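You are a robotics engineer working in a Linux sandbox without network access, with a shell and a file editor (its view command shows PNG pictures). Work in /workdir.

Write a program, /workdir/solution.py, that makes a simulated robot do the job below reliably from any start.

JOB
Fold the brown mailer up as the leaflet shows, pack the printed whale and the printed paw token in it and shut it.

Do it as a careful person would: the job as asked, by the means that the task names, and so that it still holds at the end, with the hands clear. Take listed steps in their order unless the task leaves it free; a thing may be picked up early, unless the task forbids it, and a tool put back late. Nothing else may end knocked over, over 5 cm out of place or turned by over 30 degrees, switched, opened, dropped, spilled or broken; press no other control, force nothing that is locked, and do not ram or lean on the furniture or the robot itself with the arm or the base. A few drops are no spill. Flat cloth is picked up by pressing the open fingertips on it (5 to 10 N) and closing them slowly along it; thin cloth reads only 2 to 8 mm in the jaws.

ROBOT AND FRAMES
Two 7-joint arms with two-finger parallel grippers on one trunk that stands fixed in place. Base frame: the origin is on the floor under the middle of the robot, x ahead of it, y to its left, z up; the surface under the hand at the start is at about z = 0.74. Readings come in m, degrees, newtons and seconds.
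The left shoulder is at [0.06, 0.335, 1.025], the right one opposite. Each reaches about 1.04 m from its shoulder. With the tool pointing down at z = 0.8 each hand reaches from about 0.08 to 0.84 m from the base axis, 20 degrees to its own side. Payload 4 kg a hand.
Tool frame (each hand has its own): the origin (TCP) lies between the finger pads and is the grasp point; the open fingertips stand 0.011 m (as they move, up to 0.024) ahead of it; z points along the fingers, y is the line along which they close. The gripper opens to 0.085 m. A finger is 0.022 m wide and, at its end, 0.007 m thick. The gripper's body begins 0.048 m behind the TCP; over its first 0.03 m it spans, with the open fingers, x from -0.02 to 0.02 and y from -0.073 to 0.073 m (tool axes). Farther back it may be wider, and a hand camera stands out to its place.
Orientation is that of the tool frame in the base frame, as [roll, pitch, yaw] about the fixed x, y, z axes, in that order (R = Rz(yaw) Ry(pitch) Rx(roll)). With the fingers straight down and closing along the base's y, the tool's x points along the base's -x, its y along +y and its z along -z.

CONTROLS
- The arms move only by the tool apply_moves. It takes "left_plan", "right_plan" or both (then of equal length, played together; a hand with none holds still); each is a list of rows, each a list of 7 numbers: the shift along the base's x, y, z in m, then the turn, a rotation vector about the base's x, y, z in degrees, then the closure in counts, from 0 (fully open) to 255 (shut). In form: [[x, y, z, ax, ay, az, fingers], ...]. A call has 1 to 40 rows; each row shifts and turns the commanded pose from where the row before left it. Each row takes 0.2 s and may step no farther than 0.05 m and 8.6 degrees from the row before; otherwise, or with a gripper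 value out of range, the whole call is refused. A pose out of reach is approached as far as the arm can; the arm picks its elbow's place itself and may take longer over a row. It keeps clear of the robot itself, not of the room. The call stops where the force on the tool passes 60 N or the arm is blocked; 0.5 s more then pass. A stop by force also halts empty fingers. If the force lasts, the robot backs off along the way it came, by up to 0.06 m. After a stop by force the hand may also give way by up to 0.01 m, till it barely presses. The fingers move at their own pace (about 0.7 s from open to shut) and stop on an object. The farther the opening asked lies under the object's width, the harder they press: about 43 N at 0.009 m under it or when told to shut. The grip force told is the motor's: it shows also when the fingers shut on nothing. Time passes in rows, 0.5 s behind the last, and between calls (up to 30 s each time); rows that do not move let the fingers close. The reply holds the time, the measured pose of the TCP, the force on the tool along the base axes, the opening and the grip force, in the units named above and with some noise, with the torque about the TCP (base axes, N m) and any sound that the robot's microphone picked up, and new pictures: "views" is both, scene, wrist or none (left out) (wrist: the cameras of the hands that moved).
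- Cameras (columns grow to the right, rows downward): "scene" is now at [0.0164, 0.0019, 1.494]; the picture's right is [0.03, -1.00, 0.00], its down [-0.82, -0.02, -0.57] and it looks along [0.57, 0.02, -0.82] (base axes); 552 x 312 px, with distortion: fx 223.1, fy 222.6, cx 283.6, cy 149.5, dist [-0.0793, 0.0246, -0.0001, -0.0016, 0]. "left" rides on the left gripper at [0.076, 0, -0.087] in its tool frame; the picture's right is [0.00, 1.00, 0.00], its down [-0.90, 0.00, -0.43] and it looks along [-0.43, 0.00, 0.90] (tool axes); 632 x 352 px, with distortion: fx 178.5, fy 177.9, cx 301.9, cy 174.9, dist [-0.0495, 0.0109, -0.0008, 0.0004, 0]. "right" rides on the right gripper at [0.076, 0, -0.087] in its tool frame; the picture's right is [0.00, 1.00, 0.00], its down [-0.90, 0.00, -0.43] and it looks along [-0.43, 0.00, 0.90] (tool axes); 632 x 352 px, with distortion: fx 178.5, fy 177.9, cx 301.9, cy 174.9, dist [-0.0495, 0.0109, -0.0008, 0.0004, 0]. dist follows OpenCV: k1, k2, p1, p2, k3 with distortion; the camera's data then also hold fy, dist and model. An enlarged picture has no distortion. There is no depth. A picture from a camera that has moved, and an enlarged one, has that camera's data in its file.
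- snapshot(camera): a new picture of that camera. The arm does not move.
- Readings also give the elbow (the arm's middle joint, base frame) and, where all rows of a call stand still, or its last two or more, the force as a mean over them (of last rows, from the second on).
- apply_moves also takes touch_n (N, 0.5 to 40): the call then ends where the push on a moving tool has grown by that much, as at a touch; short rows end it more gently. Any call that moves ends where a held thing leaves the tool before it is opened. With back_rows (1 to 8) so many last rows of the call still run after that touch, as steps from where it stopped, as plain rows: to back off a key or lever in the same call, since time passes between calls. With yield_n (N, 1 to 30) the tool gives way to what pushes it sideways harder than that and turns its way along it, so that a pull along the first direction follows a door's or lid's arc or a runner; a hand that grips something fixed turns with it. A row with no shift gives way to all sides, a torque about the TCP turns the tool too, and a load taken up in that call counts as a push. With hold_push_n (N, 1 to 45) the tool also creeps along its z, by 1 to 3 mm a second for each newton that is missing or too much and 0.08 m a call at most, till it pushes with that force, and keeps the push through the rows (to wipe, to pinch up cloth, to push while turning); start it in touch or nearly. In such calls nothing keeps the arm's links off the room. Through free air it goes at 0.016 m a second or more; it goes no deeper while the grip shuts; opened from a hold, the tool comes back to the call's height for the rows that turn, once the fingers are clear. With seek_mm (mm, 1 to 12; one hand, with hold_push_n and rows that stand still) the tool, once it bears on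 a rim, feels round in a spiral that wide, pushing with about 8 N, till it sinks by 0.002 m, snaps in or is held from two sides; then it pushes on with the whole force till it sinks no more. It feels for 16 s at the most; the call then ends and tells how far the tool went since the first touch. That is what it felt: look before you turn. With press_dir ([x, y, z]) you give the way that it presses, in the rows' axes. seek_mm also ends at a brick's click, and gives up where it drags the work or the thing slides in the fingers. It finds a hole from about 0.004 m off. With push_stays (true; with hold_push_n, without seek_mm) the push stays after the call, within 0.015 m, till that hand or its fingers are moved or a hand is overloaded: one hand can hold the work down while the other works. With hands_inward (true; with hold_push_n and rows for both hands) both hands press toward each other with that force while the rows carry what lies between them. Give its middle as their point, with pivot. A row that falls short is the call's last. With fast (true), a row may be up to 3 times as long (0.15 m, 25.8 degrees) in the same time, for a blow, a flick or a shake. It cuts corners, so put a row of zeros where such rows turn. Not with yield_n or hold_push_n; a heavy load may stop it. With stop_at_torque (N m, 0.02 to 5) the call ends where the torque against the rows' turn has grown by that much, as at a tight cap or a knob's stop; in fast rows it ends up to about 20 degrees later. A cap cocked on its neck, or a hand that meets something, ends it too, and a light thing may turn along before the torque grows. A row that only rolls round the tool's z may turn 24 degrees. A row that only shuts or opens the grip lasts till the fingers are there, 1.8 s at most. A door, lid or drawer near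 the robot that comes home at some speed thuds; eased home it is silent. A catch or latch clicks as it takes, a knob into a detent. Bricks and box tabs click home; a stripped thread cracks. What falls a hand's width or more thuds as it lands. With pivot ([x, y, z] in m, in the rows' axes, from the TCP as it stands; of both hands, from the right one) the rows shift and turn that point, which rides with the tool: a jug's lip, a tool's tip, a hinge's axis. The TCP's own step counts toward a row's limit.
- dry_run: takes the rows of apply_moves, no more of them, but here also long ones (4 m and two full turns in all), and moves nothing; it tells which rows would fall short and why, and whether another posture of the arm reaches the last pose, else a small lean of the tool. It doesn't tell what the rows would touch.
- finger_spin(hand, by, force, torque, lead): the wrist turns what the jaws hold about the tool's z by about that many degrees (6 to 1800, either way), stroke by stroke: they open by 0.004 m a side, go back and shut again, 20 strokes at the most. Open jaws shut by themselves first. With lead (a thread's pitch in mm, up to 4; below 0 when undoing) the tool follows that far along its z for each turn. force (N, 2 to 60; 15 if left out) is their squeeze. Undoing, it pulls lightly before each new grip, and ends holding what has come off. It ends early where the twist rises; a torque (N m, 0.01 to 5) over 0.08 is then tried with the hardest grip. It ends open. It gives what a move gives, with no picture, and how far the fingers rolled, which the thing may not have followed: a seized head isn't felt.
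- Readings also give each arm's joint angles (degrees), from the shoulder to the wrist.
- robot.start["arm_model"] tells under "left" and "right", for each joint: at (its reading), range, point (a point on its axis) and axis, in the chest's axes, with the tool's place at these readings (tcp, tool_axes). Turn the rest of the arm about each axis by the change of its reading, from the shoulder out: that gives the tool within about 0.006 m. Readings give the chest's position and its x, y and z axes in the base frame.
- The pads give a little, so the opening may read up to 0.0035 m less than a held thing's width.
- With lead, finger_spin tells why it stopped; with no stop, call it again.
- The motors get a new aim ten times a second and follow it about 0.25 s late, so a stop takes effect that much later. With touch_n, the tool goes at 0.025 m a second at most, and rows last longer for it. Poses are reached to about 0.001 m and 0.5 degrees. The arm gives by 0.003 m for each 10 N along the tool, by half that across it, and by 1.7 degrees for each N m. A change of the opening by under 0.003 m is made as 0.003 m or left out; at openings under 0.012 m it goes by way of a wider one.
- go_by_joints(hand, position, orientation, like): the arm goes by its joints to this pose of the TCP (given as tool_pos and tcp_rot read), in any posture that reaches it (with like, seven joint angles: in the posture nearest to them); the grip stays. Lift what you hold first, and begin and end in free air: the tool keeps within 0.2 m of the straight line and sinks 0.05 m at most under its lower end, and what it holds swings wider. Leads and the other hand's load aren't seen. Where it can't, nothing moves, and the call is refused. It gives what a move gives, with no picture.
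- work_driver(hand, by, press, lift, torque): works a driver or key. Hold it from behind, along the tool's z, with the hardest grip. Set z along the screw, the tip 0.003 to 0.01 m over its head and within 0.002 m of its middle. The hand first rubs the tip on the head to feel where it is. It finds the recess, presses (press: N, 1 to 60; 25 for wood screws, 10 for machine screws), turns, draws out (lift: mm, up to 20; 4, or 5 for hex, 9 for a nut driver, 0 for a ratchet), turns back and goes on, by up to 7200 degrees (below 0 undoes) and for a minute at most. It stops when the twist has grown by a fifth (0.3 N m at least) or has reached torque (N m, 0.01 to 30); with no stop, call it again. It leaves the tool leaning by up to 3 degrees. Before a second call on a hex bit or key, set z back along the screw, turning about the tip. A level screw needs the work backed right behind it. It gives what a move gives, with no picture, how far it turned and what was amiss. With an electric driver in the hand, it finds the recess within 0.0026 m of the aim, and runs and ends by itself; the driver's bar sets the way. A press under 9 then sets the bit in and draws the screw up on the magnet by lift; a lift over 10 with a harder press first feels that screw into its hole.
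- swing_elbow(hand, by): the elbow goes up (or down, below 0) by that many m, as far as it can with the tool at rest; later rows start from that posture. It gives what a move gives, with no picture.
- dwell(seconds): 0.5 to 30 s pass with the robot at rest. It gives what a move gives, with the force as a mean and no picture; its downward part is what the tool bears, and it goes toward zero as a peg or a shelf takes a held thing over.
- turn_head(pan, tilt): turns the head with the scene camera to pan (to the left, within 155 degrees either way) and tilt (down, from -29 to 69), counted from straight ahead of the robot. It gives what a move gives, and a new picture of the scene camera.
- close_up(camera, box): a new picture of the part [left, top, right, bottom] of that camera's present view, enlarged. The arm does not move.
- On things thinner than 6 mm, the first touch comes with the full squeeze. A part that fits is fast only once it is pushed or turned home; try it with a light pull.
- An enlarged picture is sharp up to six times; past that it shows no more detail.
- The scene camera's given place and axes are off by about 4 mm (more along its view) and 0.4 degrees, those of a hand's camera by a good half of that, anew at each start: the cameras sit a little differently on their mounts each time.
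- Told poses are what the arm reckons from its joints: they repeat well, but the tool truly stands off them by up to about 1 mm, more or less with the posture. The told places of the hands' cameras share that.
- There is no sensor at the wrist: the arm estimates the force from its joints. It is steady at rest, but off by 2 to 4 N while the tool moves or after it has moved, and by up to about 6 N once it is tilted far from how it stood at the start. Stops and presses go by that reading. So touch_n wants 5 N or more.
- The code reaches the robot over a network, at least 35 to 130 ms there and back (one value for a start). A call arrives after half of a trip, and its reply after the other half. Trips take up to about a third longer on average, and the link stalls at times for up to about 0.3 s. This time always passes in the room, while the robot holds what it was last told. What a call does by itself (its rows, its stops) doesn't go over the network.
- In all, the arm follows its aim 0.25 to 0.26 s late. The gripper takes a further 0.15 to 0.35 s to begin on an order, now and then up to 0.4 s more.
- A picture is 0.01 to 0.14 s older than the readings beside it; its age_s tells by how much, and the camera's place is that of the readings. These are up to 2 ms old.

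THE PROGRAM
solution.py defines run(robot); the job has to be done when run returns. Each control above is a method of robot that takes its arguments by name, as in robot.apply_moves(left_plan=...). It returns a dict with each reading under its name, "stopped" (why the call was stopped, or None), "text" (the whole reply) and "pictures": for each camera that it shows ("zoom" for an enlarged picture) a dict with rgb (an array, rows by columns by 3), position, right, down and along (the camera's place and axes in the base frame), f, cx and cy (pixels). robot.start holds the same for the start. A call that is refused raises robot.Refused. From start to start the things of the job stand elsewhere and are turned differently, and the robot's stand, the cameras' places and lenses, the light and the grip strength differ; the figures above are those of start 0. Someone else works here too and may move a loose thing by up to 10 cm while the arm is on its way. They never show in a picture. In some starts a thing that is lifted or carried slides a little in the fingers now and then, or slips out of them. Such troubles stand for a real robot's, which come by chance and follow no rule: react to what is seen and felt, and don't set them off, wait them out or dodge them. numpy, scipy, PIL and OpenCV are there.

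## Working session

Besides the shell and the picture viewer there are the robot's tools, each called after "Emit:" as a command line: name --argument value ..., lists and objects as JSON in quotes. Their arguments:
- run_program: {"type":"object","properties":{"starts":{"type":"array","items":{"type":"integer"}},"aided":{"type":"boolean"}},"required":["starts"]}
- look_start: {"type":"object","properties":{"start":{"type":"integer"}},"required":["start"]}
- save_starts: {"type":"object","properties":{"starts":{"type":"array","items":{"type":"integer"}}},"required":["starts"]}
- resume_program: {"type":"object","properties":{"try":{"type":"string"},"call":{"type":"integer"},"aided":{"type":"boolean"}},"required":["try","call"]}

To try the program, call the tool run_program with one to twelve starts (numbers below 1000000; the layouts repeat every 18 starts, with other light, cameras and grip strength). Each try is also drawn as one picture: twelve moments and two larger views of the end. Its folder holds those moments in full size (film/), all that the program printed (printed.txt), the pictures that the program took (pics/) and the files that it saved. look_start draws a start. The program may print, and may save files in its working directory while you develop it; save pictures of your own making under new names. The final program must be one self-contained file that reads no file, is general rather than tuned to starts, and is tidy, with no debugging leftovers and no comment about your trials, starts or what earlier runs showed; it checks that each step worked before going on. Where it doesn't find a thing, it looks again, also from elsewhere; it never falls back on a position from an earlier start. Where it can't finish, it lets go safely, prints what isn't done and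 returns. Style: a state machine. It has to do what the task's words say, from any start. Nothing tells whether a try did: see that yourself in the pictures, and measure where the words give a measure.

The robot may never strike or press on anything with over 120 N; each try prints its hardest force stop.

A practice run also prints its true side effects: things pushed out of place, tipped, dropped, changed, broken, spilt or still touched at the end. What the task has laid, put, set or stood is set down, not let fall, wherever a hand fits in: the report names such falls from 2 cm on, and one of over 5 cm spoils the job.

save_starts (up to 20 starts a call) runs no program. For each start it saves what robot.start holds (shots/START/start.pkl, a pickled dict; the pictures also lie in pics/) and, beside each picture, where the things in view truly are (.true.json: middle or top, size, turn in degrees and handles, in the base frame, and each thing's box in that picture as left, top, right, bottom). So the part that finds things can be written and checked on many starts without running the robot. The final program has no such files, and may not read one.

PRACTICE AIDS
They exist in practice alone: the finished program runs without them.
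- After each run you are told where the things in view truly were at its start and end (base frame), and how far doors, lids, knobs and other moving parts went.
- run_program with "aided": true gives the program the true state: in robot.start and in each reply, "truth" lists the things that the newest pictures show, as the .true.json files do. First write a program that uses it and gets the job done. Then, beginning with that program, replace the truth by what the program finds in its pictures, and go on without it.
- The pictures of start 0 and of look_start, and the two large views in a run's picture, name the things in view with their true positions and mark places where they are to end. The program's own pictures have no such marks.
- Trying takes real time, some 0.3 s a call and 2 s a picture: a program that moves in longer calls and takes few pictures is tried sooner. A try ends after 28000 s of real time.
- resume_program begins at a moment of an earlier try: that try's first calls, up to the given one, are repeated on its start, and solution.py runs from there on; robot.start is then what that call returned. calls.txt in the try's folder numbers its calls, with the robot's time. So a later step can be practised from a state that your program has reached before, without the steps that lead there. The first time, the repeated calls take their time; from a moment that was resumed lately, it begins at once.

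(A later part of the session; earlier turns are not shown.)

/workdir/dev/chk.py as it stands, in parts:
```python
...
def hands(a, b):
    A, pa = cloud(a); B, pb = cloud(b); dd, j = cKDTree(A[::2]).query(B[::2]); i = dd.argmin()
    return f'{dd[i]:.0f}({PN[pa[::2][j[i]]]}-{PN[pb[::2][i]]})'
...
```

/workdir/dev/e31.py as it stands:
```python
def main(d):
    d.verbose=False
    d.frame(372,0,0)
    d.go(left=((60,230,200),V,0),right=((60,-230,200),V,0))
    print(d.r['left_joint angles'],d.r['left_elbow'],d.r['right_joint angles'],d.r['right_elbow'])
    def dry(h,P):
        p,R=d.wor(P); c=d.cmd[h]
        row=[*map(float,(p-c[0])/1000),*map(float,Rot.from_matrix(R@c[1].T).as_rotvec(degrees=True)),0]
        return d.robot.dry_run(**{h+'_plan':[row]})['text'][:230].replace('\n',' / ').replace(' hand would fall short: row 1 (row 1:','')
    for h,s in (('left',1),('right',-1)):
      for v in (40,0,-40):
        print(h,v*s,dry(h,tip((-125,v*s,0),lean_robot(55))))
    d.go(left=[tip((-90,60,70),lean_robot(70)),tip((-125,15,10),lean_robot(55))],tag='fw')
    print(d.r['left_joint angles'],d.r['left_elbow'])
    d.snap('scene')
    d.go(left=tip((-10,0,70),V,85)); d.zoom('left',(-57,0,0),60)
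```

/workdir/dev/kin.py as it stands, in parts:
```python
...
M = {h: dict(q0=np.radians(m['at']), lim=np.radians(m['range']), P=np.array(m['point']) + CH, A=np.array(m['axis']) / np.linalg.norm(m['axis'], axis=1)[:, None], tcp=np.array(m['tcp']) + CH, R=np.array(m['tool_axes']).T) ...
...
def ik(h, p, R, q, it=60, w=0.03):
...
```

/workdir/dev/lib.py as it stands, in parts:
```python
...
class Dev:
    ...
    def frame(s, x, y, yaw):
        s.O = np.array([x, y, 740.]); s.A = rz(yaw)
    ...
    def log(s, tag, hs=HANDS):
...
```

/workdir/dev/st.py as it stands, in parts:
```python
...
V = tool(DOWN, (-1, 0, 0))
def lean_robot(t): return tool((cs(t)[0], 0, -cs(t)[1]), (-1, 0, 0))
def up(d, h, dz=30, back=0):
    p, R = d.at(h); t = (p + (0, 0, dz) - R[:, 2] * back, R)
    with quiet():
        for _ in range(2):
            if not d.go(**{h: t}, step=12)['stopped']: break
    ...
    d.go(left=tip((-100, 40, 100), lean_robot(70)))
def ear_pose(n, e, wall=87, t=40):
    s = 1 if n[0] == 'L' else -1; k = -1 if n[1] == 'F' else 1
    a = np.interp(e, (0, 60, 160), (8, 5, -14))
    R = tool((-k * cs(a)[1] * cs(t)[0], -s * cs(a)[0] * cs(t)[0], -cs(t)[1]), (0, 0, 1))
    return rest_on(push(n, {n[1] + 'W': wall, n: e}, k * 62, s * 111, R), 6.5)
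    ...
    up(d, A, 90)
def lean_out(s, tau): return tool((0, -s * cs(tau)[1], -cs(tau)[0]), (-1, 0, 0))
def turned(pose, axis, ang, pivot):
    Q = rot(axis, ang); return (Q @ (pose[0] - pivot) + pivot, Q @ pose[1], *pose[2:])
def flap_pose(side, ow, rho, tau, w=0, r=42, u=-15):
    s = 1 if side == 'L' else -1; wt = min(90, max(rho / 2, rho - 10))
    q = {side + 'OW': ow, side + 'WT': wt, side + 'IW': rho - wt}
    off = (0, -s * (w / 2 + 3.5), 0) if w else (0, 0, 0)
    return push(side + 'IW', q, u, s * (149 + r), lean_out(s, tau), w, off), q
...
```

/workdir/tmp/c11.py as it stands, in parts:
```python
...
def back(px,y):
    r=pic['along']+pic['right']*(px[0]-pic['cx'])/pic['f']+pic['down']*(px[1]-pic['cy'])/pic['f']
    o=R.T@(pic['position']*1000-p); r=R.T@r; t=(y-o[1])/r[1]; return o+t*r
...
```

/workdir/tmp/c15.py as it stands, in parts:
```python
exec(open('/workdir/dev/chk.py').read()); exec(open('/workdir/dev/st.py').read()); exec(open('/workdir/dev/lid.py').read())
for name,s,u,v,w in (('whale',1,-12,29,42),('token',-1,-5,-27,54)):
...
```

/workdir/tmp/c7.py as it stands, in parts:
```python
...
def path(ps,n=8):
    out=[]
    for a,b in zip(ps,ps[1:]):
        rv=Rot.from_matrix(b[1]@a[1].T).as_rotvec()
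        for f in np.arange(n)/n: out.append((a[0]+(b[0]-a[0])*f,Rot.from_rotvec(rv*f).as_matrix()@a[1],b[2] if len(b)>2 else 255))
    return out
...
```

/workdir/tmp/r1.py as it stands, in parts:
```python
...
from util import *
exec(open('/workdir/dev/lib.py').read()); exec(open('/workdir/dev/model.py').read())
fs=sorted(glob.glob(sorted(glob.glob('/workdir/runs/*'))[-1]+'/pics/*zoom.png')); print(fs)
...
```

```bash
mkdir -p /workdir/src && cd /workdir/src && cat > a_geo.py <<'E'
"""Folds the flat brown mailer, packs the whale and the paw token in it and shuts it.

Lengths are in mm and angles in degrees. Work poses are given in the mailer's frame: the origin
lies on the table under the middle of the floor panel, u points to the lid, v to the left, z up.
"""
import re
from functools import lru_cache
from typing import NamedTuple

import cv2
import numpy as np
from scipy.optimize import least_squares
from scipy.spatial.transform import Rotation


class Trouble(Exception):
    """A step went wrong; the state machine backs off, looks and tries again."""


class Slipped(Trouble):
    """The thing that was carried left the fingers."""


# ---------------------------------------------------------------------------------- geometry

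UP = np.array([0.0, 0.0, 1.0])


def unit(v):
    return np.asarray(v, float) / np.linalg.norm(v)


def cs(angle):
    return np.cos(np.radians(angle)), np.sin(np.radians(angle))


def wrap(angle):
    return (angle + 180) % 360 - 180


def rotation(axis, angle):
    return Rotation.from_rotvec(unit(axis) * angle, degrees=True).as_matrix()


def turn_between(start, end):
    """The rotation vector that takes one orientation to the other."""
    return Rotation.from_matrix(end @ start.T).as_rotvec(degrees=True)


def blend(start, end, share):
    return Rotation.from_rotvec(turn_between(start, end) * share, degrees=True).as_matrix() @ start


class Pose(NamedTuple):
    """Place and axes of a TCP, and the opening of its fingers."""
    p: np.ndarray
    R: np.ndarray
    gap: float = 0

    def shifted(self, u=0, v=0, z=0, back=0):
        return self._replace(p=self.p + (u, v, z) - back * self.R[:, 2])

    def opened(self, gap):
        return self._replace(gap=gap)

    def turned(self, axis, angle, pivot):
        turn = rotation(axis, angle)
        return Pose(turn @ (self.p - pivot) + pivot, turn @ self.R, self.gap)


class Frame(NamedTuple):
    """A level frame on the table, given in the robot's base frame."""
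    x: float
    y: float
    z: float
    yaw: float = 0

    def to_base(self, points):
        return np.asarray(points, float) @ rotation(UP, self.yaw).T + self[:3]

    def to_local(self, points):
        return (np.asarray(points, float) - self[:3]) @ rotation(UP, self.yaw)

    def pose_to_base(self, pose):
        return Pose(self.to_base(pose.p), rotation(UP, self.yaw) @ pose.R, pose.gap)

    def pose_to_local(self, pose):
        return Pose(self.to_local(pose.p), rotation(UP, -self.yaw) @ pose.R, pose.gap)

    def distance(self, other):
        return np.hypot(self.x - other.x, self.y - other.y)


# ------------------------------------------------------------------------------------ mailer

CARD = 3.0
WALL_TOP = 62.4
SIDES = {1: 'left', -1: 'right'}


class Panel(NamedTuple):
    """A convex piece of the flat blank, hinged to its parent."""
    parent: str
    hinge: tuple
    outward: tuple
    outline: np.ndarray


def lay_out_blank():
    panels = {}

    def add(name, parent, hinge, outward, outline):
        panels[name] = Panel(parent, hinge, outward, np.array(outline, float))

    def mirrored(half):
        return half + [(u, -v) for u, v in half[::-1]]

    add('floor', '', (0, 0), (1, 0), mirrored([(-49, 83), (49, 83)]))
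    add('front', 'floor', (-49, 0), (-1, 0), mirrored([(-49, 80), (-107.5, 80)]))
    add('back', 'floor', (49, 0), (1, 0), mirrored([(49, 80), (108, 80)]))
    add('lid', 'back', (108, 0), (1, 0), mirrored([(108, 72), (202.5, 72)]))
    add('tuck', 'lid', (202.5, 0), (1, 0), mirrored([(202.5, 67), (236, 67), (249, 61), (255, 48)]))
    ear = [(52, 80), (106, 80), (104, 99), (90, 124), (56, 124), (52, 120)]
    for s, side in SIDES.items():
        for name, parent, hinge, outline in (
                ('front ear', 'front', 80, [(-u, v) for u, v in ear]),
                ('back ear', 'back', 80, ear),
                ('outer', 'floor', 83, [(-50.5, 83), (50.5, 83), (50.5, 142.4), (-50.5, 142.4)]),
                ('top', f'{side} outer', 142.4, [(-47, 142.4), (47, 142.4), (47, 149), (-47, 149)]),
                ('inner', f'{side} top', 149, [(-47, 149), (47, 149), (43.5, 207), (-43.5, 207)]),
                ('wing', 'lid', 72, [(110, 72), (197, 72), (179, 122), (150, 122), (137, 111),
                                     (125, 100), (115, 87)])):
            add(f'{side} {name}', parent, (0, s * hinge), (0, s), [(u, s * v) for u, v in outline])
    return panels


PANELS = lay_out_blank()
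FLAT = {name: 0.0 for name, panel in PANELS.items() if panel.parent}
TRAY = {**FLAT, 'front': 90, 'back': 89,
        **{f'{side} {name}': 90 for side in SIDES.values()
           for name in ('front ear', 'back ear', 'outer', 'top', 'inner')}}


def placed(name, folds):
    """Turn and shift that take a point of the flat blank to its place on the folded panel."""
    panel = PANELS[name]
    if not panel.parent:
        return np.eye(3), np.zeros(3)
    R, t = placed(panel.parent, folds)
    hinge = np.array([*panel.hinge, CARD / 2])
    fold = rotation((panel.outward[1], -panel.outward[0], 0), folds.get(name, 0))
    return R @ fold, t + R @ (hinge - fold @ hinge)


def outer_face(name, folds, u, v):
    R, t = placed(name, folds)
    return R @ (u, v, 0) + t


def outside(outline, points):
    """How far points lie outside a convex outline; below zero inside."""
    along = np.roll(outline, -1, 0) - outline
    normals = along[:, ::-1] * (1, -1) / np.linalg.norm(along, axis=1)[:, None]
    normals *= -np.sign(((outline.mean(0) - outline) * normals).sum())
    return (points[:, :2] @ normals.T - (outline * normals).sum(1)).max(1)


# ----------------------------------------------------------------------------------- fingers

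FULL_GAP = 85.3


def tool_axes(z, x):
    z = unit(z)
    x = unit(np.asarray(x, float) - z * (z @ x))
    return np.column_stack([x, np.cross(z, x), z])


def from_front(slope=90, yaw=0):
    """Fingers pointing ahead and down by the slope, the camera on the robot's side."""
    return rotation(UP, yaw) @ tool_axes((cs(slope)[0], 0, -cs(slope)[1]), (-1, 0, 0))


def from_side(s, slope, skew=0):
    """Fingers pointing in from side s and down by the slope, the camera on top."""
    return rotation(UP, s * (90 + skew)) @ from_front(180 - slope)


def edgewise(s, slope):
    """Fingers pointing in from side s and down by the slope, one finger above the other."""
    return tool_axes((0, -s * cs(slope)[0], -cs(slope)[1]), (-1, 0, 0))


def finger_length(gap):
    """How far the fingertips stand ahead of the TCP."""
    return np.sqrt(56.4 ** 2 - (gap / 2 - 5.5) ** 2) - 31.9


def tips_at(point, R, gap=0, aside=0):
    """The pose whose fingertips have their middle (or a point aside of it) at the point."""
    return Pose(np.asarray(point, float) - R @ (0, aside, finger_length(gap)), R, gap)


@lru_cache(maxsize=None)
def finger_skin(gap):
    """Points on the pads and on the ribs behind them, in tool axes."""
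    def block(*spans):
        axes = [np.linspace(low, high, int(high - low) + 1) for low, high in spans]
        points = np.stack(np.meshgrid(*axes), -1).reshape(-1, 3)
        return points[((points == points.min(0)) | (points == points.max(0))).any(1)]

    rib = block((-7, 7), (7, 9.3), (-42, -5.2))
    rib[:, 1] -= 0.094 * (rib[:, 2] + 5.2)
    finger = np.vstack([block((-11, 11), (0, 7), (-37.5, 0)), rib]) + (0, gap / 2, finger_length(gap))
    return np.vstack([finger, finger * (1, -1, 1)])


def resting(pose, height=CARD):
    """The pose raised or lowered till the fingers' lowest point is at this height."""
    lowest = (finger_skin(round(pose.gap)) @ pose.R[2]).min() + pose.p[2]
    return pose.shifted(z=height - lowest)


def pushing(name, folds, u, v, R, gap=0, finger=0):
    """The pose whose fingertips (or one finger, +1 or -1) touch a panel's outer face at u, v."""
    panel_axes, origin = placed(name, folds)
    pose = tips_at(outer_face(name, folds, u, v), R, gap, finger * (gap / 2 + 3.5))
    skin = finger_skin(round(gap))
    skin = (skin[skin[:, 1] * finger >= 0] @ R.T + pose.p - origin) @ panel_axes
    depth = skin[outside(PANELS[name].outline, skin) <= 0, 2].max()
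    return pose._replace(p=pose.p - depth * panel_axes[:, 2])


E
cat > b_arms.py <<'E'
# -------------------------------------------------------------------------------------- arms

class Link:
    """The calls to the robot, its last readings and the frame that poses are given in."""

    def __init__(self, robot):
        self.robot = robot
        self.reading = dict(robot.start)
        self.frame = Frame(450, 0, 740)
        self.clicks = 0

    def call(self, control, **arguments):
        try:
            reply = getattr(self.robot, control)(**arguments)
        except self.robot.Refused as refusal:
            raise Trouble(f'{control} was refused: {refusal}') from None
        self.reading.update(reply)
        self.clicks += bool(re.search('heard:.*click', reply['text']))
        return reply

    def wait(self, seconds):
        self.call('dwell', seconds=seconds)


class Hand:
    """One arm: turns poses into rows and keeps track of the pose that it was last told."""

    PARK_JOINTS = [20, 25, -30, 115, -20, 80, 75]

    def __init__(self, link, side):
        self.link, self.side, self.name = link, side, SIDES[side]
        self.aim = self.measured()
        self.carrying = False

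    def read(self, what):
        return self.link.reading[f'{self.name}_{what}']

    @property
    def width(self):
        return self.read('grip_width') * 1000

    @property
    def pose(self):
        return self.link.frame.pose_to_local(self.aim)

    def measured(self):
        R = Rotation.from_euler('xyz', self.read('tcp_rot'), degrees=True).as_matrix()
        return Pose(np.array(self.read('tool_pos')) * 1000, R, self.width)

    def resync(self):
        self.aim = self.measured().opened(self.aim.gap)

    def track(self, targets, step, turn):
        """The poses, one a row, that lead in straight lines through the targets."""
        poses, start = [], self.aim
        for end in targets:
            rows = max(np.linalg.norm(end.p - start.p) / step,
                       np.linalg.norm(turn_between(start.R, end.R)) / turn)
            rows = max(1, int(np.ceil(rows - 1e-6)))
            poses += [Pose(start.p + (end.p - start.p) * k / rows, blend(start.R, end.R, k / rows),
                           end.gap) for k in range(1, rows + 1)]
            start = end
        return poses

    def move(self, *poses, step=40, turn=8, still=0, **options):
        """Goes through the poses and stays for some rows. Returns True if a touch ended it."""
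        targets = [self.link.frame.pose_to_base(pose) for pose in poses]
        track = self.track(targets + targets[-1:] * still, step, turn)
        while track:
            rows = [[*((end.p - start.p) / 1000).tolist(), *turn_between(start.R, end.R).tolist(),
                     float(np.clip(255 * (1 - end.gap / FULL_GAP), 0, 255))]
                    for start, end in zip([self.aim] + track, track[:40])]
            reply = self.link.call('apply_moves', **{f'{self.name}_plan': rows}, **options)
            stop = reply['stopped'] or ''
            row = re.search(r'in row (\d+)', stop)
            done = int(row[1]) if row else len(rows)
            self.aim = track[done - 1]
            short = re.search(r'short by ([\d.]+) m and ([\d.]+) degrees', reply['text'])
            if short and (float(short[1]) > 0.004 or float(short[2]) > 4):
                self.resync()
                raise Trouble(f'the {self.name} hand cannot reach its pose')
            if stop or 'hold_push_n' in options:
                self.resync()
            if 'as much as was asked' in stop:
                return True
            if 'held thing left' in stop:
                if self.carrying:
                    raise Slipped(f'the thing left the {self.name} hand')
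                # Loose card that springs off a finger reads as a lost grip: go on.
                track = self.track(track[done - 1:], 48, 8.4)
            elif stop:
                raise Trouble(stop)
            else:
                track = track[done:]
        return False

    def grip(self, gap, still=3):
        self.move(self.pose.opened(gap), still=still)

    def lift(self, height, back=0):
        """Goes off the work into free air, where the measured pose is the told one again."""
        self.move(self.pose.shifted(z=height, back=back), step=12, still=1)
        self.resync()

    def feel_down(self, pose, depth=10):
        """Lowers the hand till it touches, at most by the depth below the pose."""
        self.move(pose.shifted(z=6), still=1)
        return self.move(pose.shifted(z=-depth), step=2, touch_n=6)

    def press(self, force, rows=6, **options):
        self.move(self.pose, still=rows, hold_push_n=force, press_dir=[0, 0, -1], **options)

    def hold_down(self, pose, force=35):
        """Pins the mailer to the table; the push stays till this hand moves again."""
        if not self.feel_down(pose):
            raise Trouble(f'the {self.name} hand finds nothing to hold down')
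        self.press(force, push_stays=True)

    def by_joints(self, pose):
        pose = self.link.frame.pose_to_base(pose)
        angles = Rotation.from_matrix(pose.R).as_euler('xyz', degrees=True)
        self.link.call('go_by_joints', hand=self.name, position=(pose.p / 1000).tolist(),
                       orientation=angles.tolist(), like=self.PARK_JOINTS)
        self.resync()

    def lookout(self):
        """The pose beside the mailer from which the hand's camera sees all of it."""
        return tips_at((0, self.side * 300, 200), from_side(self.side, 32), 60)

    def park(self, *via):
        self.move(*via, self.lookout(), still=2)
        self.resync()


E
cd /workdir; python3 - <<'E'
import sys; sys.path.insert(0,'dev')
old={}; exec(open('dev/lib.py').read()+open('dev/model.py').read()+open('dev/st.py').read()+open('dev/lid.py').read(), old)
exec(open('src/a_geo.py').read())
for s in (1,-1):
    print(np.abs(from_side(s,40,8)-old['side_R'](s,40,8)).max(), np.abs(from_side(s,40,-8)-old['side_R'](s,40,-8)).max(), np.abs(edgewise(s,32)-old['lean_out'](s,58)).max())
print(np.abs(from_front(55)-old['lean_robot'](55)).max(), finger_length(30)-old['ahead'](30))
a=old['ear_pose']('LBE',100); b=resting(pushing('left back ear',{'back':87,'left back ear':100},62,111,a[1]),6.5); print(a[0],b.p)
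a=old['flap_pose']('L',90,50,45,70)[0]; print(a[0])
q={'left outer':90,'left top':40,'left inner':10}; print(pushing('left inner',q,-15,191,a[1],70,-1).p)
import kin
for h,s in (('left',1),('right',-1)):
  for x,y in ((372,0),(465,0),(465,-100),(465,100),(372,60),(372,-60),(500,0)):
    P=tips_at((0,s*300,200),from_side(s,32),60)
    q=np.radians([0,18,-15,100,5,62,60]); q,e=kin.ik(h,(P.p+(x,y,740))/1000,P.R,q,200); print(h,x,y,np.degrees(q).round(),round(e,1))
print(np.degrees(kin.M['left']['lim']))
E
```

```text
3.3306690738754696e-16 3.3306690738754696e-16 0.0
3.3306690738754696e-16 3.3306690738754696e-16 0.0
0.0 0.0
[ 16.7 102.4  30.5] [ 16.7 102.4  30.5]
[-15.   86.4  78.5]
[-15.   86.4  78.5]
left 372 0 [-82.  64. -78. 113.   5.  59.  96.] 0.0
left 465 0 [-69.  65. -73.  98.   3.  63.  96.] 0.0
left 465 -100 [-61.  62. -73. 107.  -1.  48.  92.] 0.0
left 465 100 [-73.  68. -71.  85.   5.  79. 101.] 0.0
left 372 60 [-86.  65. -77. 105.   7.  70.  99.] 0.0
left 372 -60 [-77.  62. -79. 119.   3.  49.  93.] 0.0
left 500 0 [-64.  66. -71.  91.   2.  65.  96.] 0.0
right 372 0 [-82.  64. -78. 113.   5.  59.  96.] 0.0
right 465 0 [-69.  65. -73.  98.   3.  63.  96.] 0.0
right 465 -100 [-73.  68. -71.  85.   5.  79. 101.] 0.0
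right 465 100 [-61.  62. -73. 107.  -1.  48.  92.] 0.0
right 372 60 [-77.  62. -79. 119.   3.  49.  93.] 0.0
right 372 -60 [-86.  65. -77. 105.   7.  70.  99.] 0.0
right 500 0 [-64.  65. -71.  91.   2.  65.  96.] 0.0
[[-175.  175.]
 [-126.  126.]
 [-175.  175.]
 [   2.  145.]
 [-175.  175.]
 [-117.  117.]
 [-175.  175.]]
```

```bash
cd /workdir/src && cat > d_moves.py <<'E'
# ----------------------------------------------------------------------------------- folding

class Folder:
    """The handwork on the mailer. Each piece of it starts and ends with both hands parked."""

    def __init__(self, link, hands, eyes):
        self.link, self.hands, self.eyes = link, hands, eyes
        self.left, self.right = hands[1], hands[-1]

    @property
    def folds(self):
        return self.eyes.folds

    @staticmethod
    def way_in(hand, gap):
        """From the lookout to above the floor, in front of the standing lid."""
        s = hand.side
        return [tips_at((-30, 180 * s, 170), from_side(s, 70), gap),
                tips_at((-25, 40 * s, 120), from_front(84), gap)]

    def leave_tray(self, hand):
        hand.lift(100)
        hand.park(*self.way_in(hand, hand.aim.gap)[::-1])

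    def slide(self, goal):
        """Drags the mailer to the goal under the open fingertips."""
        hand, start = self.left, self.link.frame
        turn = goal.yaw - start.yaw
        pose = resting(tips_at((0, 0, 0), from_front(82, max(0, -turn) - start.yaw), 85))
        hand.move(self.way_in(hand, 85)[0], pose.shifted(z=100), pose.shifted(z=30), still=2)
        if not self.eyes.still_there(hand):
            return self.leave_tray(hand)
        hand.move(pose.shifted(z=6), still=1)
        hand.move(pose.shifted(z=-8), step=4, still=1)
        # The card lags behind the fingertips by about a tenth of the way.
        self.link.frame = Frame(*(np.array(start) + 1.12 * (np.array(goal) - start)))
        hand.move(pose.shifted(z=-8), step=10, turn=2, still=1)
        self.link.frame = goal
        self.leave_tray(hand)

    # The front and back walls are raised with the front wall over the table's edge.

    @staticmethod
    def behind_lid(s, angle):
        """The fingertips behind the tuck flap, with the back wall at this angle."""
        return pushing('tuck', {'back': angle}, 226, 50 * s, from_side(s, 31.6, -10))

    def hold_floor(self):
        pose = resting(tips_at((22, 0, 0), edgewise(-1, 62)))
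        self.right.move(pose.shifted(z=90), pose.shifted(z=25))
        self.right.hold_down(pose)

    def lift_lid(self):
        """Tips the blank on the table's edge to get a finger under the lid, and creases it up."""
        left, right = self.left, self.right
        under = resting(tips_at((226, 50, 0), from_side(1, 31.6, -10)), 4)
        v = np.clip(-self.link.frame.y - 10, -50, 50)
        lever = resting(tips_at((-88, v, 0), from_front(45), 60))
        left.move(under.shifted(8, 60, 60), under.shifted(8, 60, 6))
        right.move(tips_at((-30, -120, 150), from_front(80, -30), 60), lever.shifted(z=70),
                   lever.shifted(z=6))
        right.move(lever.shifted(z=-11), step=3, still=1)
        left.move(under, step=15)
        right.move(lever.shifted(z=15), step=4)
        right.move(lever.shifted(z=60))
        self.hold_floor()
        left.move(*[self.behind_lid(1, a) for a in (15, 22, 30, 40, 50, 60, 74)], still=1)
        left.move(*[self.behind_lid(1, a) for a in (60, 45, 30, 22)], still=1)
        left.park(left.pose.shifted(0, 130, 30))
        right.lift(80)
        right.park()

    def raise_front(self):
        """Lifts the front wall from below and folds it well past upright, for it springs back."""
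        left, right = self.left, self.right
        R, v = from_front(55), np.clip(20 - self.link.frame.y, 0, 55)

        def lifting(angle):
            edge = outer_face('front', {'front': angle}, -107.5, v)
            return tips_at(edge + 16 * R[:, 2] + 11 * R[:, 0], R)

        def folding(angle):
            return pushing('front', {'front': angle}, -91, v, R)

        now = self.folds['front']
        path = [lifting(a) for a in (-3, 5, 15, 25, 35, 45) if a > now - 25]
        path += [folding(a) for a in (55, 65, 80, 95, 110, 125, 136, 145) if a > min(now - 25, 50)]
        way = [tips_at((0, 190, 150), from_front(90, 45)), tips_at((-90, v + 50, 100), from_front(70))]
        self.hold_floor()
        left.move(*way, path[0].shifted(-15, 0, 35))
        left.move(path[0].shifted(-15), path[0], step=15)
        left.move(*path[1:], still=1)
        self.link.wait(15)
        left.move(*[folding(a) for a in (125, 110, 95, 80, 65)], still=1)
        left.park(left.pose.shifted(z=60), *way[::-1])
        right.lift(80)
        right.park()

    def raise_back(self):
        """Leans the lid over the floor, then walks the fingertips down to the back wall."""
        left, right = self.left, self.right
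        high, low = from_side(1, 31.6, -10), tool_axes((-0.35, -0.55, -0.76), (0, -1, 1))

        def folding(angle, u, v, share):
            panel = 'tuck' if u > 203 else 'lid' if u > 108 else 'back'
            return pushing(panel, {'back': angle}, u, v, blend(high, low, share))

        pin = resting(tips_at((0, -165, 0), from_side(-1, 65), 70))
        right.move(pin.shifted(z=30))
        right.hold_down(pin)
        start = max(self.folds['back'] - 12, 6)
        path = [self.behind_lid(1, a) for a in np.linspace(start, 100, 9)]
        left.move(path[0].shifted(0, 130, 30), *path, still=1)
        left.move(*[folding(*at) for at in (
            (110, 226, 50, 0.3), (120, 215, 45, 0.6), (125, 190, 40, 1), (128, 160, 30, 1),
            (130, 130, 25, 1), (130, 94, 20, 1), (139, 94, 20, 1), (148, 94, 20, 1))], still=1)
        self.link.wait(15)
        left.move(*[folding(*at) for at in (
            (135, 94, 20, 1), (120, 100, 20, 1), (105, 130, 25, 1), (92, 180, 40, 1),
            (80, 215, 50, 0.6))], self.behind_lid(1, 65), still=1)
        left.park(left.pose.shifted(v=130))
        right.lift(60)
        right.park()

    # From here on the mailer stands wholly on the table.

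    def pin_floor(self, hand):
        pose = resting(tips_at((-8, 25 * hand.side, 0), from_front(86), 40))
        hand.move(*self.way_in(hand, 40), pose.shifted(z=80), pose.shifted(z=20))
        hand.hold_down(pose)

    def fold_ears(self, s):
        """Folds both ears of one side in, against their walls and back."""
        hand, holder = self.hands[s], self.hands[-s]
        self.pin_floor(holder)
        for wall, end in (('back', 1), ('front', -1)):
            ear = f'{SIDES[s]} {wall} ear'

            def folding(angle):
                R = from_side(s, 40, -s * end * np.interp(angle, (0, 60, 160), (8, 5, -14)))
                return resting(pushing(ear, {wall: 87, ear: angle}, 62 * end, 111 * s, R), 6.5)

            path = [folding(a) for a in (-25, 0, 20, 40, 60, 80, 100, 120, 140, 168)]
            hand.move(path[0].shifted(0, 35 * s, 45), path[0].shifted(0, 35 * s, 15), *path, still=30)
            hand.move(*path[-2:3:-1], path[4].shifted(0, 35 * s, 15), still=1)
        tidy = tips_at((0, 70 * s, 14), from_side(s, 40), 36)
        hand.move(tidy.shifted(0, 50 * s, 5), tidy, tidy.shifted(0, 50 * s, 5), step=15, still=1)
        hand.park()
        self.leave_tray(holder)

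    def square_back(self):
        """Pushes the back wall upright again, so that its ears lie within the side walls."""
        hand, holder = self.right, self.left
        self.pin_floor(holder)
        start = min(self.folds['back'] - 15, 60)
        path = [self.behind_lid(-1, a) for a in np.linspace(start, 94, 5)]
        hand.move(path[0].shifted(0, -110, 20), *path, still=5)
        hand.move(*[self.behind_lid(-1, a) for a in (85, 75, 65)], step=4, still=1)
        hand.park(hand.pose.shifted(v=-130))
        self.leave_tray(holder)

    def roll_side(self, s):
        """Raises a side wall, rolls it over the ears and presses its tabs into their slots."""
        hand, holder = self.hands[s], self.hands[-s]
        outer, top, inner = (f'{SIDES[s]} {name}' for name in ('outer', 'top', 'inner'))

        def rolling(wall, roll=11, lean=58, gap=0):
            over = min(90, max(roll / 2, roll - 10))
            return pushing(inner, {outer: wall, top: over, inner: roll - over}, -15, 191 * s,
                           edgewise(s, 90 - lean), gap, -s if gap else 0)

        def pinching(angle, reach, height, clear):
            inside = outer_face(inner, {outer: 90, top: 90, inner: angle}, -5, s * (149 + reach))
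            span = inside - (-5, s * (84.5 + clear), height)
            lean = np.degrees(np.arctan2(span[2], abs(span[1])))
            return tips_at(inside - span / 2, edgewise(s, 90 - lean), np.linalg.norm(span))

        def astride(gap, height):
            return tips_at((-5, s * (84.7 - max(gap, 10) / 2), height), from_front(), gap)

        # The holder takes the front wall and tips the tray, which lifts the flap off the table.
        around = tips_at((-54, -28 * s, 37), from_side(-s, 60), 64)
        held = tips_at((-49, -28 * s, 37), from_side(-s, 60)).shifted(back=-0.5)
        under = resting(tips_at((-15, 191 * s, 0), edgewise(s, 32)), 4)
        hand.move(under.shifted(z=150, back=20), under.shifted(0, 32 * s, 48), under.shifted(0, 32 * s, 8))
        holder.move(around.shifted(z=110, back=20), around.shifted(back=50), around)
        holder.move(held, step=3, still=4)
        holder.move(held.turned((s, 0, 0), 10, np.array([0, -84 * s, 0])), turn=2, still=1)
        hand.move(under, step=12)
        holder.move(held.shifted(z=-1), turn=2, still=1)

        hand.move(*[rolling(a) for a in (10, 20, 30, 45, 60, 75, 90)], still=1)
        hand.move(*[rolling(90, *at) for at in ((12, 58, 8), (20, 56, 30), (30, 52, 55),
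                                                (50, 45, 70), (70, 36, 68), (90, 27, 62))],
                  step=8, still=2)
        hand.move(pinching(15, 40, 33, 2), pinching(30, 40, 28, 0), pinching(45, 42, 23, 0),
                  astride(35, 19), astride(28, 19), step=4, still=2)
        hand.move(astride(24, 20), astride(20, 22), astride(16, 24), step=1.5, still=2)
        hand.move(astride(13, 26), astride(0, 26), step=1.5, still=5)
        hand.grip(30)
        on_top = tips_at((-5, 78.5 * s, WALL_TOP), from_front())
        hand.move(on_top.shifted(z=12).opened(30))
        hand.grip(0, still=4)
        hand.feel_down(on_top)
        hand.press(30, rows=8)
        hand.lift(60)
        hand.park(tips_at((-30, 170 * s, 150), from_front(90, 30 * s)))
        holder.grip(40)
        holder.lift(20, back=70)
        holder.park()

    # The lid's flaps.

    def hold_lid(self):
        around = tips_at((50, -51, 100), from_side(-1, 20)).opened(50)
        self.right.move(around.shifted(back=130), around, still=1)
        self.right.grip(0, still=5)

    def release_lid(self):
        self.right.grip(40)
        self.right.lift(0, back=110)
        self.right.park()

    def hold_rim(self):
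        """The left hand pins the tray by its side wall, outside the way of the lid."""
        pose = tips_at((-2, 88.5, 61.4), rotation(UP, 180) @ from_side(-1, 71.5) @ rotation(UP, 180), 70)
        self.left.move(*[tips_at((-10, 230, 200), from_front(90, yaw), 70) for yaw in (90, 180, 270)],
                       pose.shifted(z=10, back=50))
        self.left.hold_down(pose, 40)

    def release_rim(self):
        self.left.lift(40, back=20)
        self.left.park(*[tips_at((-10, 230, 200), from_front(90, yaw), 70) for yaw in (270, 180, 90)])

    def fold_tuck(self):
        """Creases the tuck flap only briefly: its spring is what holds the lid shut."""
        def folding(angle):
            return pushing('tuck', {**TRAY, 'tuck': angle}, 238, -15, from_front())

        way = [tips_at((0, 190, 260), from_side(1, 70)), tips_at((50, 20, 260), from_front())]
        self.hold_lid()
        self.left.move(*way, folding(-20).shifted(z=60), folding(-20))
        self.left.move(*[folding(a) for a in (0, 20, 40, 60, 80, 100, 138)], still=1)
        self.left.move(*[folding(a) for a in (100, 80, 60, 40)], still=1)
        self.left.lift(40)
        self.left.park(*way[::-1])
        self.release_lid()

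    def fold_wing(self, s):
        """Folds a wing in so far that it springs back to just inside square."""
        hand, wing = self.hands[s], f'{SIDES[s]} wing'
        most, give = (163, 0) if s > 0 else (160, 9)

        def folding(angle):
            R = from_side(s, 20, -s * np.interp(angle, (0, 60, 160), (8, 5, -16)))
            lid = give * cs(angle)[0] * (angle > 5)
            return pushing(wing, {**TRAY, 'lid': lid, wing: angle}, 156, 108 * s, R)

        self.hold_lid() if s > 0 else self.hold_rim()
        path = [folding(a) for a in (-25, 0, 20, 40, 60, 80, 100, 120, most)]
        hand.move(path[0].shifted(-20, 65 * s, 60), path[0].shifted(0, 45 * s, 10), *path, still=30)
        hand.move(*path[-2:3:-1], path[4].shifted(0, 45 * s, 10), still=1)
        hand.park()
        self.release_lid() if s > 0 else self.release_rim()

    def shut(self):
        """Tips the lid with the jaws astride it, pinches the tuck flap in and pushes it home."""
        hand = self.right

        def astride(angle, down, gap=85):
            on_lid = outer_face('lid', {**TRAY, 'back': 91.3, 'lid': angle}, 202.5 - down, -36)
            return tips_at(on_lid - (gap / 2, 0, 0), from_side(-1, 90), gap)

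        self.hold_rim()
        hand.move(tips_at((0, -170, 260), from_side(-1, 90), 85), astride(-8, 14).shifted(z=70),
                  astride(-8, 14), still=1)
        if hand.move(*[astride(a, 14) for a in (0, 12, 24, 36, 48)], step=8, still=1, touch_n=12):
            raise Trouble('a wing catches on the side wall')
        hand.move(*[astride(48, 14, gap) for gap in (75, 65, 53)], step=3, still=3)
        hand.move(astride(48, 25, 53), astride(48, 36, 53), astride(48, 42, 50), astride(48, 47, 46),
                  step=2, still=3)
        hand.move(*[astride(*at, 46) for at in ((56, 47), (66, 47), (72, 36), (79, 24), (87, 19),
                                                (94, 19))], step=3, still=1)
        self.link.wait(10)
        hand.move(*[astride(a, 19, 46) for a in (90, 85, 80, 70)], step=1, still=1)
        hand.lift(60)
        hand.park()
        self.release_rim()


# ----------------------------------------------------------------------------------- packing

class Packer:
    """Picks the printed things up from the table and sets them down."""

    def __init__(self, link, hands, eyes):
        self.link, self.hands, self.eyes = link, hands, eyes

    def heading(self, hand, yaw):
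        """The wrist's way round to this yaw, as yaws that keep its last joint within range."""
        now = hand.side * 90
        joint = hand.read('joint angles')[6]
        goal = np.clip(wrap(joint - hand.side * (yaw - now)), -165, 165)
        return np.linspace(now, now + hand.side * (joint - goal), 4)

    def pick(self, thing):
        """Grips the thing across its middle. Returns the hand, its yaws and the grip's height."""
        seen = self.eyes.things[thing.name]
        place = self.link.frame.to_local(seen.place)
        hand = self.hands[1 if place[1] > 0 else -1]
        gap = thing.width + 24
        hand.move(tips_at((place[0] - 30, place[1], 150), from_side(hand.side, 90), gap), still=1)
        for _ in range(4):
            before, seen = seen, self.eyes.find_from_hand(thing, hand)
            yaws = self.heading(hand, self.eyes.grip_yaw(thing) - self.link.frame.yaw)
            place = self.link.frame.to_local(seen.place)
            break
        grasp = resting(tips_at(place, from_front(90, yaws[-1]), thing.width), 3).opened(gap)
        hand.move(*[tips_at((*place[:2], 110), from_front(90, yaw), gap) for yaw in yaws],
                  grasp.shifted(z=35), still=2)
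        again = self.eyes.find_from_hand(thing, hand)
        if np.linalg.norm(again.place - seen.place) > 8:
            raise Trouble(f'the {thing.name} has moved')
        grasp = grasp.shifted(*(self.link.frame.to_local(again.place) - place))
        if hand.move(grasp.shifted(z=18), grasp, step=5, still=1, touch_n=10):
            raise Trouble(f'the fingers land on the {thing.name}')
        hand.grip(0, still=5)
        if hand.width < 10:
            raise Trouble(f'the fingers miss the {thing.name}')
        hand.carrying = True
        return hand, yaws, grasp.p[2]

    def set_down(self, hand, pose):
        hand.move(pose.shifted(z=10), step=10, still=1, touch_n=8)
        hand.move(pose.shifted(z=-1), step=2, still=1, touch_n=6)
        hand.carrying = False
        hand.grip(hand.width + 9, still=4)

    def pack(self, thing):
        hand, yaws, height = self.pick(thing)
        u, v = thing.slot
        start = hand.pose
        # The hand leans away from the lid, and its links away from the side wall.
        R = rotation((1, 0, 0), 13 * np.sign(v)) @ from_front(84)
        pose = Pose(np.array([u, v, height + CARD + 4]), R)
        hand.move(start.shifted(z=20), step=10)
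        hand.move(*[Pose(start.p + (0, 0, 20), from_front(90, yaw)) for yaw in yaws[::-1]][:3])
        hand.move(Pose(np.array([-15, 150 * hand.side, height + 85]), from_front(84)),
                  pose.shifted(z=78), step=25, still=1)
        self.set_down(hand, pose)
        hand.lift(100)
        hand.park(*Folder.way_in(hand, hand.aim.gap)[::-1])


E
cat > e_job.py <<'E'
# ----------------------------------------------------------------------------- state machine

class Step(NamedTuple):
    """A state: what it is for, its action, the check that ends it and the folds that it changes."""
    aim: str
    act: object
    done: object
    creases: dict = {}
    tries: int = 3


class Job:
    def __init__(self, robot):
        self.link = Link(robot)
        self.hands = {s: Hand(self.link, s) for s in SIDES}
        self.eyes = Eyes(self.link, self.hands)
        self.folder = Folder(self.link, self.hands, self.eyes)
        self.packer = Packer(self.link, self.hands, self.eyes)

    def steps(self):
        fold, eyes = self.folder, self.eyes

        def crease(aim, act, **limits):
            names = {name.replace('_', ' '): limit for name, limit in limits.items()}
            return Step(aim, act, lambda: all(eyes.folds[n] >= least for n, (least, _) in names.items()),
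                        {n: usual for n, (_, usual) in names.items()})

        def ears(s):
            return crease(f'fold the {SIDES[s]} ears in', lambda: fold.fold_ears(s),
                          **{f'{SIDES[s]}_{wall}_ear': (78, 95) for wall in ('front', 'back')})

        def side(s):
            return crease(f'roll the {SIDES[s]} wall over', lambda: fold.roll_side(s),
                          **{f'{SIDES[s]}_{part}': (80, 90) for part in ('outer', 'top', 'inner')})

        def wing(s):
            return crease(f'fold the {SIDES[s]} wing in', lambda: fold.fold_wing(s),
                          **{f'{SIDES[s]}_wing': (88, 94)})

        def pack(thing):
            return Step(f'pack the {thing.name}', lambda: self.packer.pack(thing),
                        lambda: eyes.packed(thing), tries=6)

        return [
            Step('find the things', eyes.survey, lambda: eyes.calibrated),
            Step('slide the blank to the edge', lambda: fold.slide(self.edge_stand()),
                 lambda: self.stands_at(self.edge_stand(), 3, 1.5), tries=6),
            crease('lift the lid', fold.lift_lid, back=(12, 30)),
            crease('raise the front wall', fold.raise_front, front=(78, 85)),
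            crease('raise the back wall', fold.raise_back, back=(76, 83)),
            Step('slide the mailer back', lambda: fold.slide(self.bench_stand()),
                 lambda: self.stands_at(self.bench_stand(), 12, 3), tries=6),
            ears(1), ears(-1),
            crease('square the back wall', fold.square_back, back=(80, 84)),
            side(1), side(-1),
            pack(WHALE), pack(TOKEN),
            crease('crease the tuck flap', fold.fold_tuck, tuck=(45, 60)),
            wing(1), wing(-1),
            crease('shut the lid', fold.shut, lid=(86, 90))]

    def edge_stand(self):
        middle = np.mean([seen.place[1] for seen in self.eyes.things.values()])
        return Frame(self.eyes.edge + 57, np.clip(middle, -40, 40), self.link.frame.z)

    def bench_stand(self):
        middle = np.mean([seen.place[1] for seen in self.eyes.things.values()])
        return Frame(max(465, self.eyes.edge + 85), middle, self.link.frame.z)

    def stands_at(self, goal, distance, angle):
        frame = self.link.frame
        return abs(frame.x - goal.x) < distance and abs(frame.y - goal.y) < 12 and abs(frame.yaw) < angle

    def back_off(self):
        """Lets go and takes both hands out of the work, each back along its fingers first."""
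        for hand in self.hands.values():
            hand.carrying = False
            hand.resync()
            if hand.read('grip_force') > 5 and hand.width > 0.5:
                hand.grip(hand.width + 20)
        for hand in self.hands.values():
            if np.linalg.norm(hand.pose.p - hand.lookout().p) > 30:
                hand.lift(0, back=60)
                hand.lift(max(0, 240 - hand.pose.p[2]))
                hand.by_joints(hand.lookout())

    def run(self):
        steps = self.steps()
        state = tries = 0
        while state < len(steps):
            step = steps[state]
            if step.done():
                state, tries = state + 1, 0
                continue
            if tries == step.tries:
                print('Not done:', '; '.join(left.aim for left in steps[state:]))
                return
            tries += 1
            try:
                step.act()
            except Trouble as trouble:
                print(f'{step.aim}: {trouble}')
                self.back_off()
            self.eyes.look(step.creases)
        print('The mailer is folded, packed and shut.')


def run(robot):
    Job(robot).run()
E
cat > c_stub.py <<'E'
class Thing(NamedTuple):
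    name: str
    width: float
    slot: tuple
class Seen(NamedTuple):
    place: np.ndarray
    yaw: float
WHALE = Thing('whale', 34, (-12, 28)); TOKEN = Thing('token', 46, (-5, -26))
import pickle, os
EDGES = None
class Eyes:
    def __init__(s, link, hands):
        s.link, s.hands = link, hands; s.folds = dict(FLAT); s.calibrated = False; s.things = {}; s.edge = 0
    def zoom(s, cam, centre, half, tag):
        if cam == 'scene':
            if not hasattr(s, 'scene'): s.scene = s.link.call('snapshot', camera='scene')['pictures']['scene']
            pic = s.scene; W, H = 552, 312
        else:
            m = s.hands[cam].measured(); W, H = 632, 352
            pic = dict(position=(m.p + m.R @ [76, 0, -87]) / 1000, right=m.R @ [0, 1, 0], down=m.R @ [-.903, 0, -.43], along=m.R @ [-.43, 0, .903], f=178.5, cx=301.9, cy=174.9)
        d = np.asarray(centre) / 1000 - pic['position']; z = d @ pic['along']
        u, v = pic['cx'] + pic['f'] * (d @ pic['right']) / z, pic['cy'] + pic['f'] * (d @ pic['down']) / z
        w = min(half / 1000 * pic['f'] / z, W / 2 - 1); h = w * H / W
        u, v = np.clip(u, w, W - w), np.clip(v, h, H - h)
        z = s.link.call('close_up', camera=SIDES.get(cam, cam), box=[int(u - w), int(v - h), int(u + w), int(v + h)])['pictures']['zoom']
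        DEV.keep(tag, cam, z, s.link)
    def snap(s, cam, tag):
        z = s.link.call('snapshot', camera=SIDES.get(cam, cam))['pictures'][SIDES.get(cam, cam)]; DEV.keep(tag, cam, z, s.link); return z
    def survey(s):
        s.scene = s.link.call('turn_head', pan=0, tilt=56)['pictures']['scene']
        for h in s.hands.values(): h.by_joints(h.lookout())
        s.snap('scene', 'survey'); s.zoom('scene', (520, 0, 740), 560, 'survey'); s.take()
        s.edge = DEV.edge(s)
        f = s.link.frame; s.link.frame = Frame(f.x, f.y, f.z)
        s.zoom('scene', f.to_base((70, 0, 0)), 330, 'cal')
        for k, h in s.hands.items():
            c = s.link.frame.to_local(f.to_base((50, 0, 0)))
            for yaw, p in ((90, (0, 190, 120)), (0, (-10, 20, 120)), (90, None), (170, (0, 20, 120))):
                if p is None: h.move(tips_at(c + (0, 60 * k, 120), from_front(90, k * yaw), 85)); continue
                R = from_side(k, 55) if yaw == 90 else from_front(90, k * yaw)
                h.move(tips_at(c + np.array(p) * (1, k, 1), R, 85), still=2); h.resync(); s.snap(k, 'cal')
            h.park(tips_at(c + (0, 120 * k, 160), from_side(k, 80), 85))
        s.link.frame = f; s.calibrated = True
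    def take(s):
        T = DEV.T; m = T['brown mailer']
        s.link.frame = Frame(m['centre'][0] * 1000, m['centre'][1] * 1000, 740, m['yaw'] + 90)
        s.folds.update(DEV.folds())
        for th, n in ((WHALE, 'printed whale'), (TOKEN, 'printed paw token')):
            t = T[n]; p = np.array([t['centre'][0] * 1000, t['centre'][1] * 1000, 740])
            if th is WHALE: p[:2] -= 15 * np.array(cs(t['yaw']))
            s.things[th.name] = Seen(p, t['yaw'])
    def look(s, creases):
        if not s.calibrated: return
        f = s.link.frame; flat = s.folds['back'] < 50 and creases.get('back', 0) < 50
        s.zoom('scene', f.to_base((70, 0, 0) if flat else (10, 0, 70)), 330 if flat else 250, 'look')
        for k in s.hands: s.zoom(k, f.to_base((50, 0, 20) if flat else (10, 0, 80)), 420 if flat else 300, 'look')
        s.take(); DEV.state(s)
    def still_there(s, hand):
        s.snap(hand.side, 'hover'); f = s.link.frame; m = DEV.T['brown mailer']
        return np.hypot(m['centre'][0] * 1000 - f.x, m['centre'][1] * 1000 - f.y) < 6
    def find_from_hand(s, thing, hand):
        s.zoom(hand.side, s.things[thing.name].place, 150, thing.name); f = s.link.frame; s.take(); s.link.frame = f
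        return s.things[thing.name]
    def grip_yaw(s, thing):
        return s.things['whale'].yaw if thing is WHALE else 0
    def packed(s, thing):
        p = s.link.frame.to_local(s.things[thing.name].place); return abs(p[0]) < 45 and abs(p[1]) < 72
E
cat > z_hook.py <<'E'


# ===================== development hook
import pickle, os, sys, time, traceback
np.set_printoptions(precision=1, suppress=True, linewidth=220)
NAMES = {'front wall': 'front', 'back wall': 'back', 'lid': 'lid', 'tuck flap': 'tuck'}
for _s in ('left', 'right'):
    for _a, _b in (('front ear', 'front ear'), ('back ear', 'back ear'), ('outer wall', 'outer'), ('wall top', 'top'), ('inner wall', 'inner'), ('lid wing', 'wing')):
        NAMES[f'{_s} {_a}'] = f'{_s} {_b}'
def _short(n): return ''.join(w[0] for w in n.split()).upper() if ' ' in n else n[:2].upper()
class _Dev:
    def __init__(s): s.T = {}; s.n = 0; s.log = []; s.pics = []; s.step = ''; s.fresh = set()
    def note(s, r):
        s.fresh = set()
        for t in r.get('truth') or []:
            n = t['name'].replace('brown mailer ', ''); s.T[n] = t; s.fresh.add(n)
    def folds(s): return {NAMES[n]: t['now'] for n, t in s.T.items() if n in NAMES}
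    def text(s, fresh=True):
        o = ' '.join(f"{_short(NAMES[n])}={s.T[n]['now']:.0f}" for n in NAMES if n in s.T and abs(s.T[n]['now']) >= 1.5 and (n in s.fresh or not fresh))
        m = s.T.get('brown mailer')
        return o + (f" M({m['centre'][0]*1000:.0f},{m['centre'][1]*1000:.0f},{m['centre'][2]*1000:.0f},{m['yaw']+90:.0f},t{m['tilt']})" if m else '')
    def keep(s, tag, cam, pic, link):
        s.pics.append(dict(tag=tag, step=s.step, cam=cam, n=s.n, pic=pic, T=dict(s.T), fresh=set(s.fresh), folds=s.folds(), frame=tuple(link.frame),
                           tools={h: (link.reading[h + '_tool_pos'], link.reading[h + '_tcp_rot'], link.reading[h + '_grip_width']) for h in ('left', 'right')}))
    def edge(s, eyes):
        E = {(540, -32): 372}; f = eyes.link.frame
        o = np.vstack([p.outline for p in PANELS.values()])
        pic = [p for p in s.pics if p['tag'] == 'survey'][-1]['pic']
        return EDGE_OF(f)
    def state(s, eyes):
        th = ' '.join(f"{n[0]}{eyes.link.frame.to_local(v.place)[:2].round()}" for n, v in eyes.things.items())
        print(f"#{s.n} t{eyes.link.reading['t']:.0f} {s.step}: {s.text(False)} {th}")
    def save(s):
        open('log.txt', 'w').write('\n'.join(s.log) + '\n')
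        pickle.dump(s.pics, open('pics.pkl', 'wb'))
DEV = _Dev()
_call = Link.call
def _logged(self, control, **a):
    r = _call(self, control, **a); DEV.n += 1; DEV.note(r)
    fr = sys._getframe(1); names = []
    while fr and len(names) < 3:
        if fr.f_code.co_name not in ('move', 'call', '<lambda>', 'run', '_logged', '_run', 'act'): names.append(f'{fr.f_code.co_name}:{fr.f_lineno}')
        fr = fr.f_back
    line = f"#{DEV.n} t{r.get('t', 0):.0f} {'<'.join(names[:2])}"
    for h in ('left', 'right'):
        if h + '_plan' in a or a.get('hand') == h:
            p = self.frame.to_local(np.array(r[h + '_tool_pos']) * 1000)
            line += f" {h[0].upper()}{p.round()} F{np.round(r[h + '_force'])} w{r[h + '_grip_width']*1000:.1f} J{np.round(r[h + '_joint angles']).astype(int)}"
    known = ('t:', 'left_', 'right_', 'chest', 'head', 'truth', 'stops so far')
    if control not in ('close_up', 'snapshot'):
        extra = [l[:170] for l in r['text'].split('\n') if l and not l.startswith(known)]
        if extra: line += ' || ' + ' / '.join(extra).replace('the force on the tool changed by as much as was asked; the commanded pose now lies on the row', 'touch')
        if any('reach' in l or 'limit' in l for l in extra): print(re.sub(r' +', ' ', line)[:330])
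    DEV.log.append(re.sub(r' +', ' ', line + ' > ' + DEV.text()))
    return r
Link.call = _logged
_steps = Job.steps
def _named(self):
    def wrap_(st):
        def act():
            DEV.step = st.aim; DEV.log.append('== ' + st.aim); st.act()
        return st._replace(act=act, tries=min(st.tries, OPT.get('tries', 9)) if 'slide' not in st.aim else st.tries)
    out = [wrap_(st) for st in _steps(self)]
    return out[OPT.get('first', 0):OPT.get('last')]
Job.steps = _named
def run(robot):
    DEV.note(robot.start); t0 = time.time()
    try:
        job = Job(robot)
        if 'setup' in OPT: OPT['setup'](job)
        job.run()
    except Exception: print(traceback.format_exc()[-900:])
    finally: DEV.save(); print(f'real {time.time() - t0:.0f}s')
OPT = {}
E
cd /workdir; grep -n "edge" tmp/*.py | head -20; ls tmp
```

```text
tmp/c1.py:2:# back wall by the tuck flap's left edge
tmp/c13.py:10:edge=[('seesaw','right',rest_on(tip((-88,-20,0),lean_robot(45),60))),('tuck','left',rest_on(tip((226,110,0),RB))),('t100','left',push('TF',{'BW':100},226,50,RB)),('t120','left',push('TF',{'BW':120},215,45,RB)),('bw148','left',push('BW',{'BW':148},94,20,RC)),
tmp/c13.py:12:print('       ',*[f'{n:>6}' for n,_,_ in edge])
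tmp/c13.py:14:  for y in (-60,0,50): print(x,f'{y:4d}',*[marg(h,p,(x,y)) for n,h,p in edge])
tmp/c7.py:11:        for k,v in clear(p,q,edge=-57,lim=15).items(): m[k]=min(v,m.get(k,99))
a.png
c1.py
c10.py
c11.py
c12.py
c13.py
c14.py
c15.py
c2.py
c3.py
c4.py
c5.py
c6.py
c7.py
c8.py
c9.py
leaf.png
r1.py
scenes0.png
scenes1.png
sheet.png
```

```bash
cd /workdir; cat > src/mk.sh <<'E'
#!/bin/bash
# mk.sh stub|dev|final ['extra python']
cd /workdir/src
case $1 in
stub) cat a_geo.py b_arms.py c_stub.py d_moves.py e_job.py z_hook.py;;
dev) cat a_geo.py b_arms.py c_eyes.py d_moves.py e_job.py z_hook.py;;
final) cat a_geo.py b_arms.py c_eyes.py d_moves.py e_job.py;;
esac > /workdir/solution.py
[ -n "$2" ] && echo "$2" >> /workdir/solution.py
python3 -m py_compile /workdir/solution.py
E
chmod +x src/mk.sh; sed -i 's/PARK_JOINTS = .*/PARK_JOINTS = [-55, 50, -65, 105, 15, 70, 80]/' src/b_arms.py; src/mk.sh stub "OPT['last']=1; EDGE_OF=lambda f:0"
```

```text
(no output)
```

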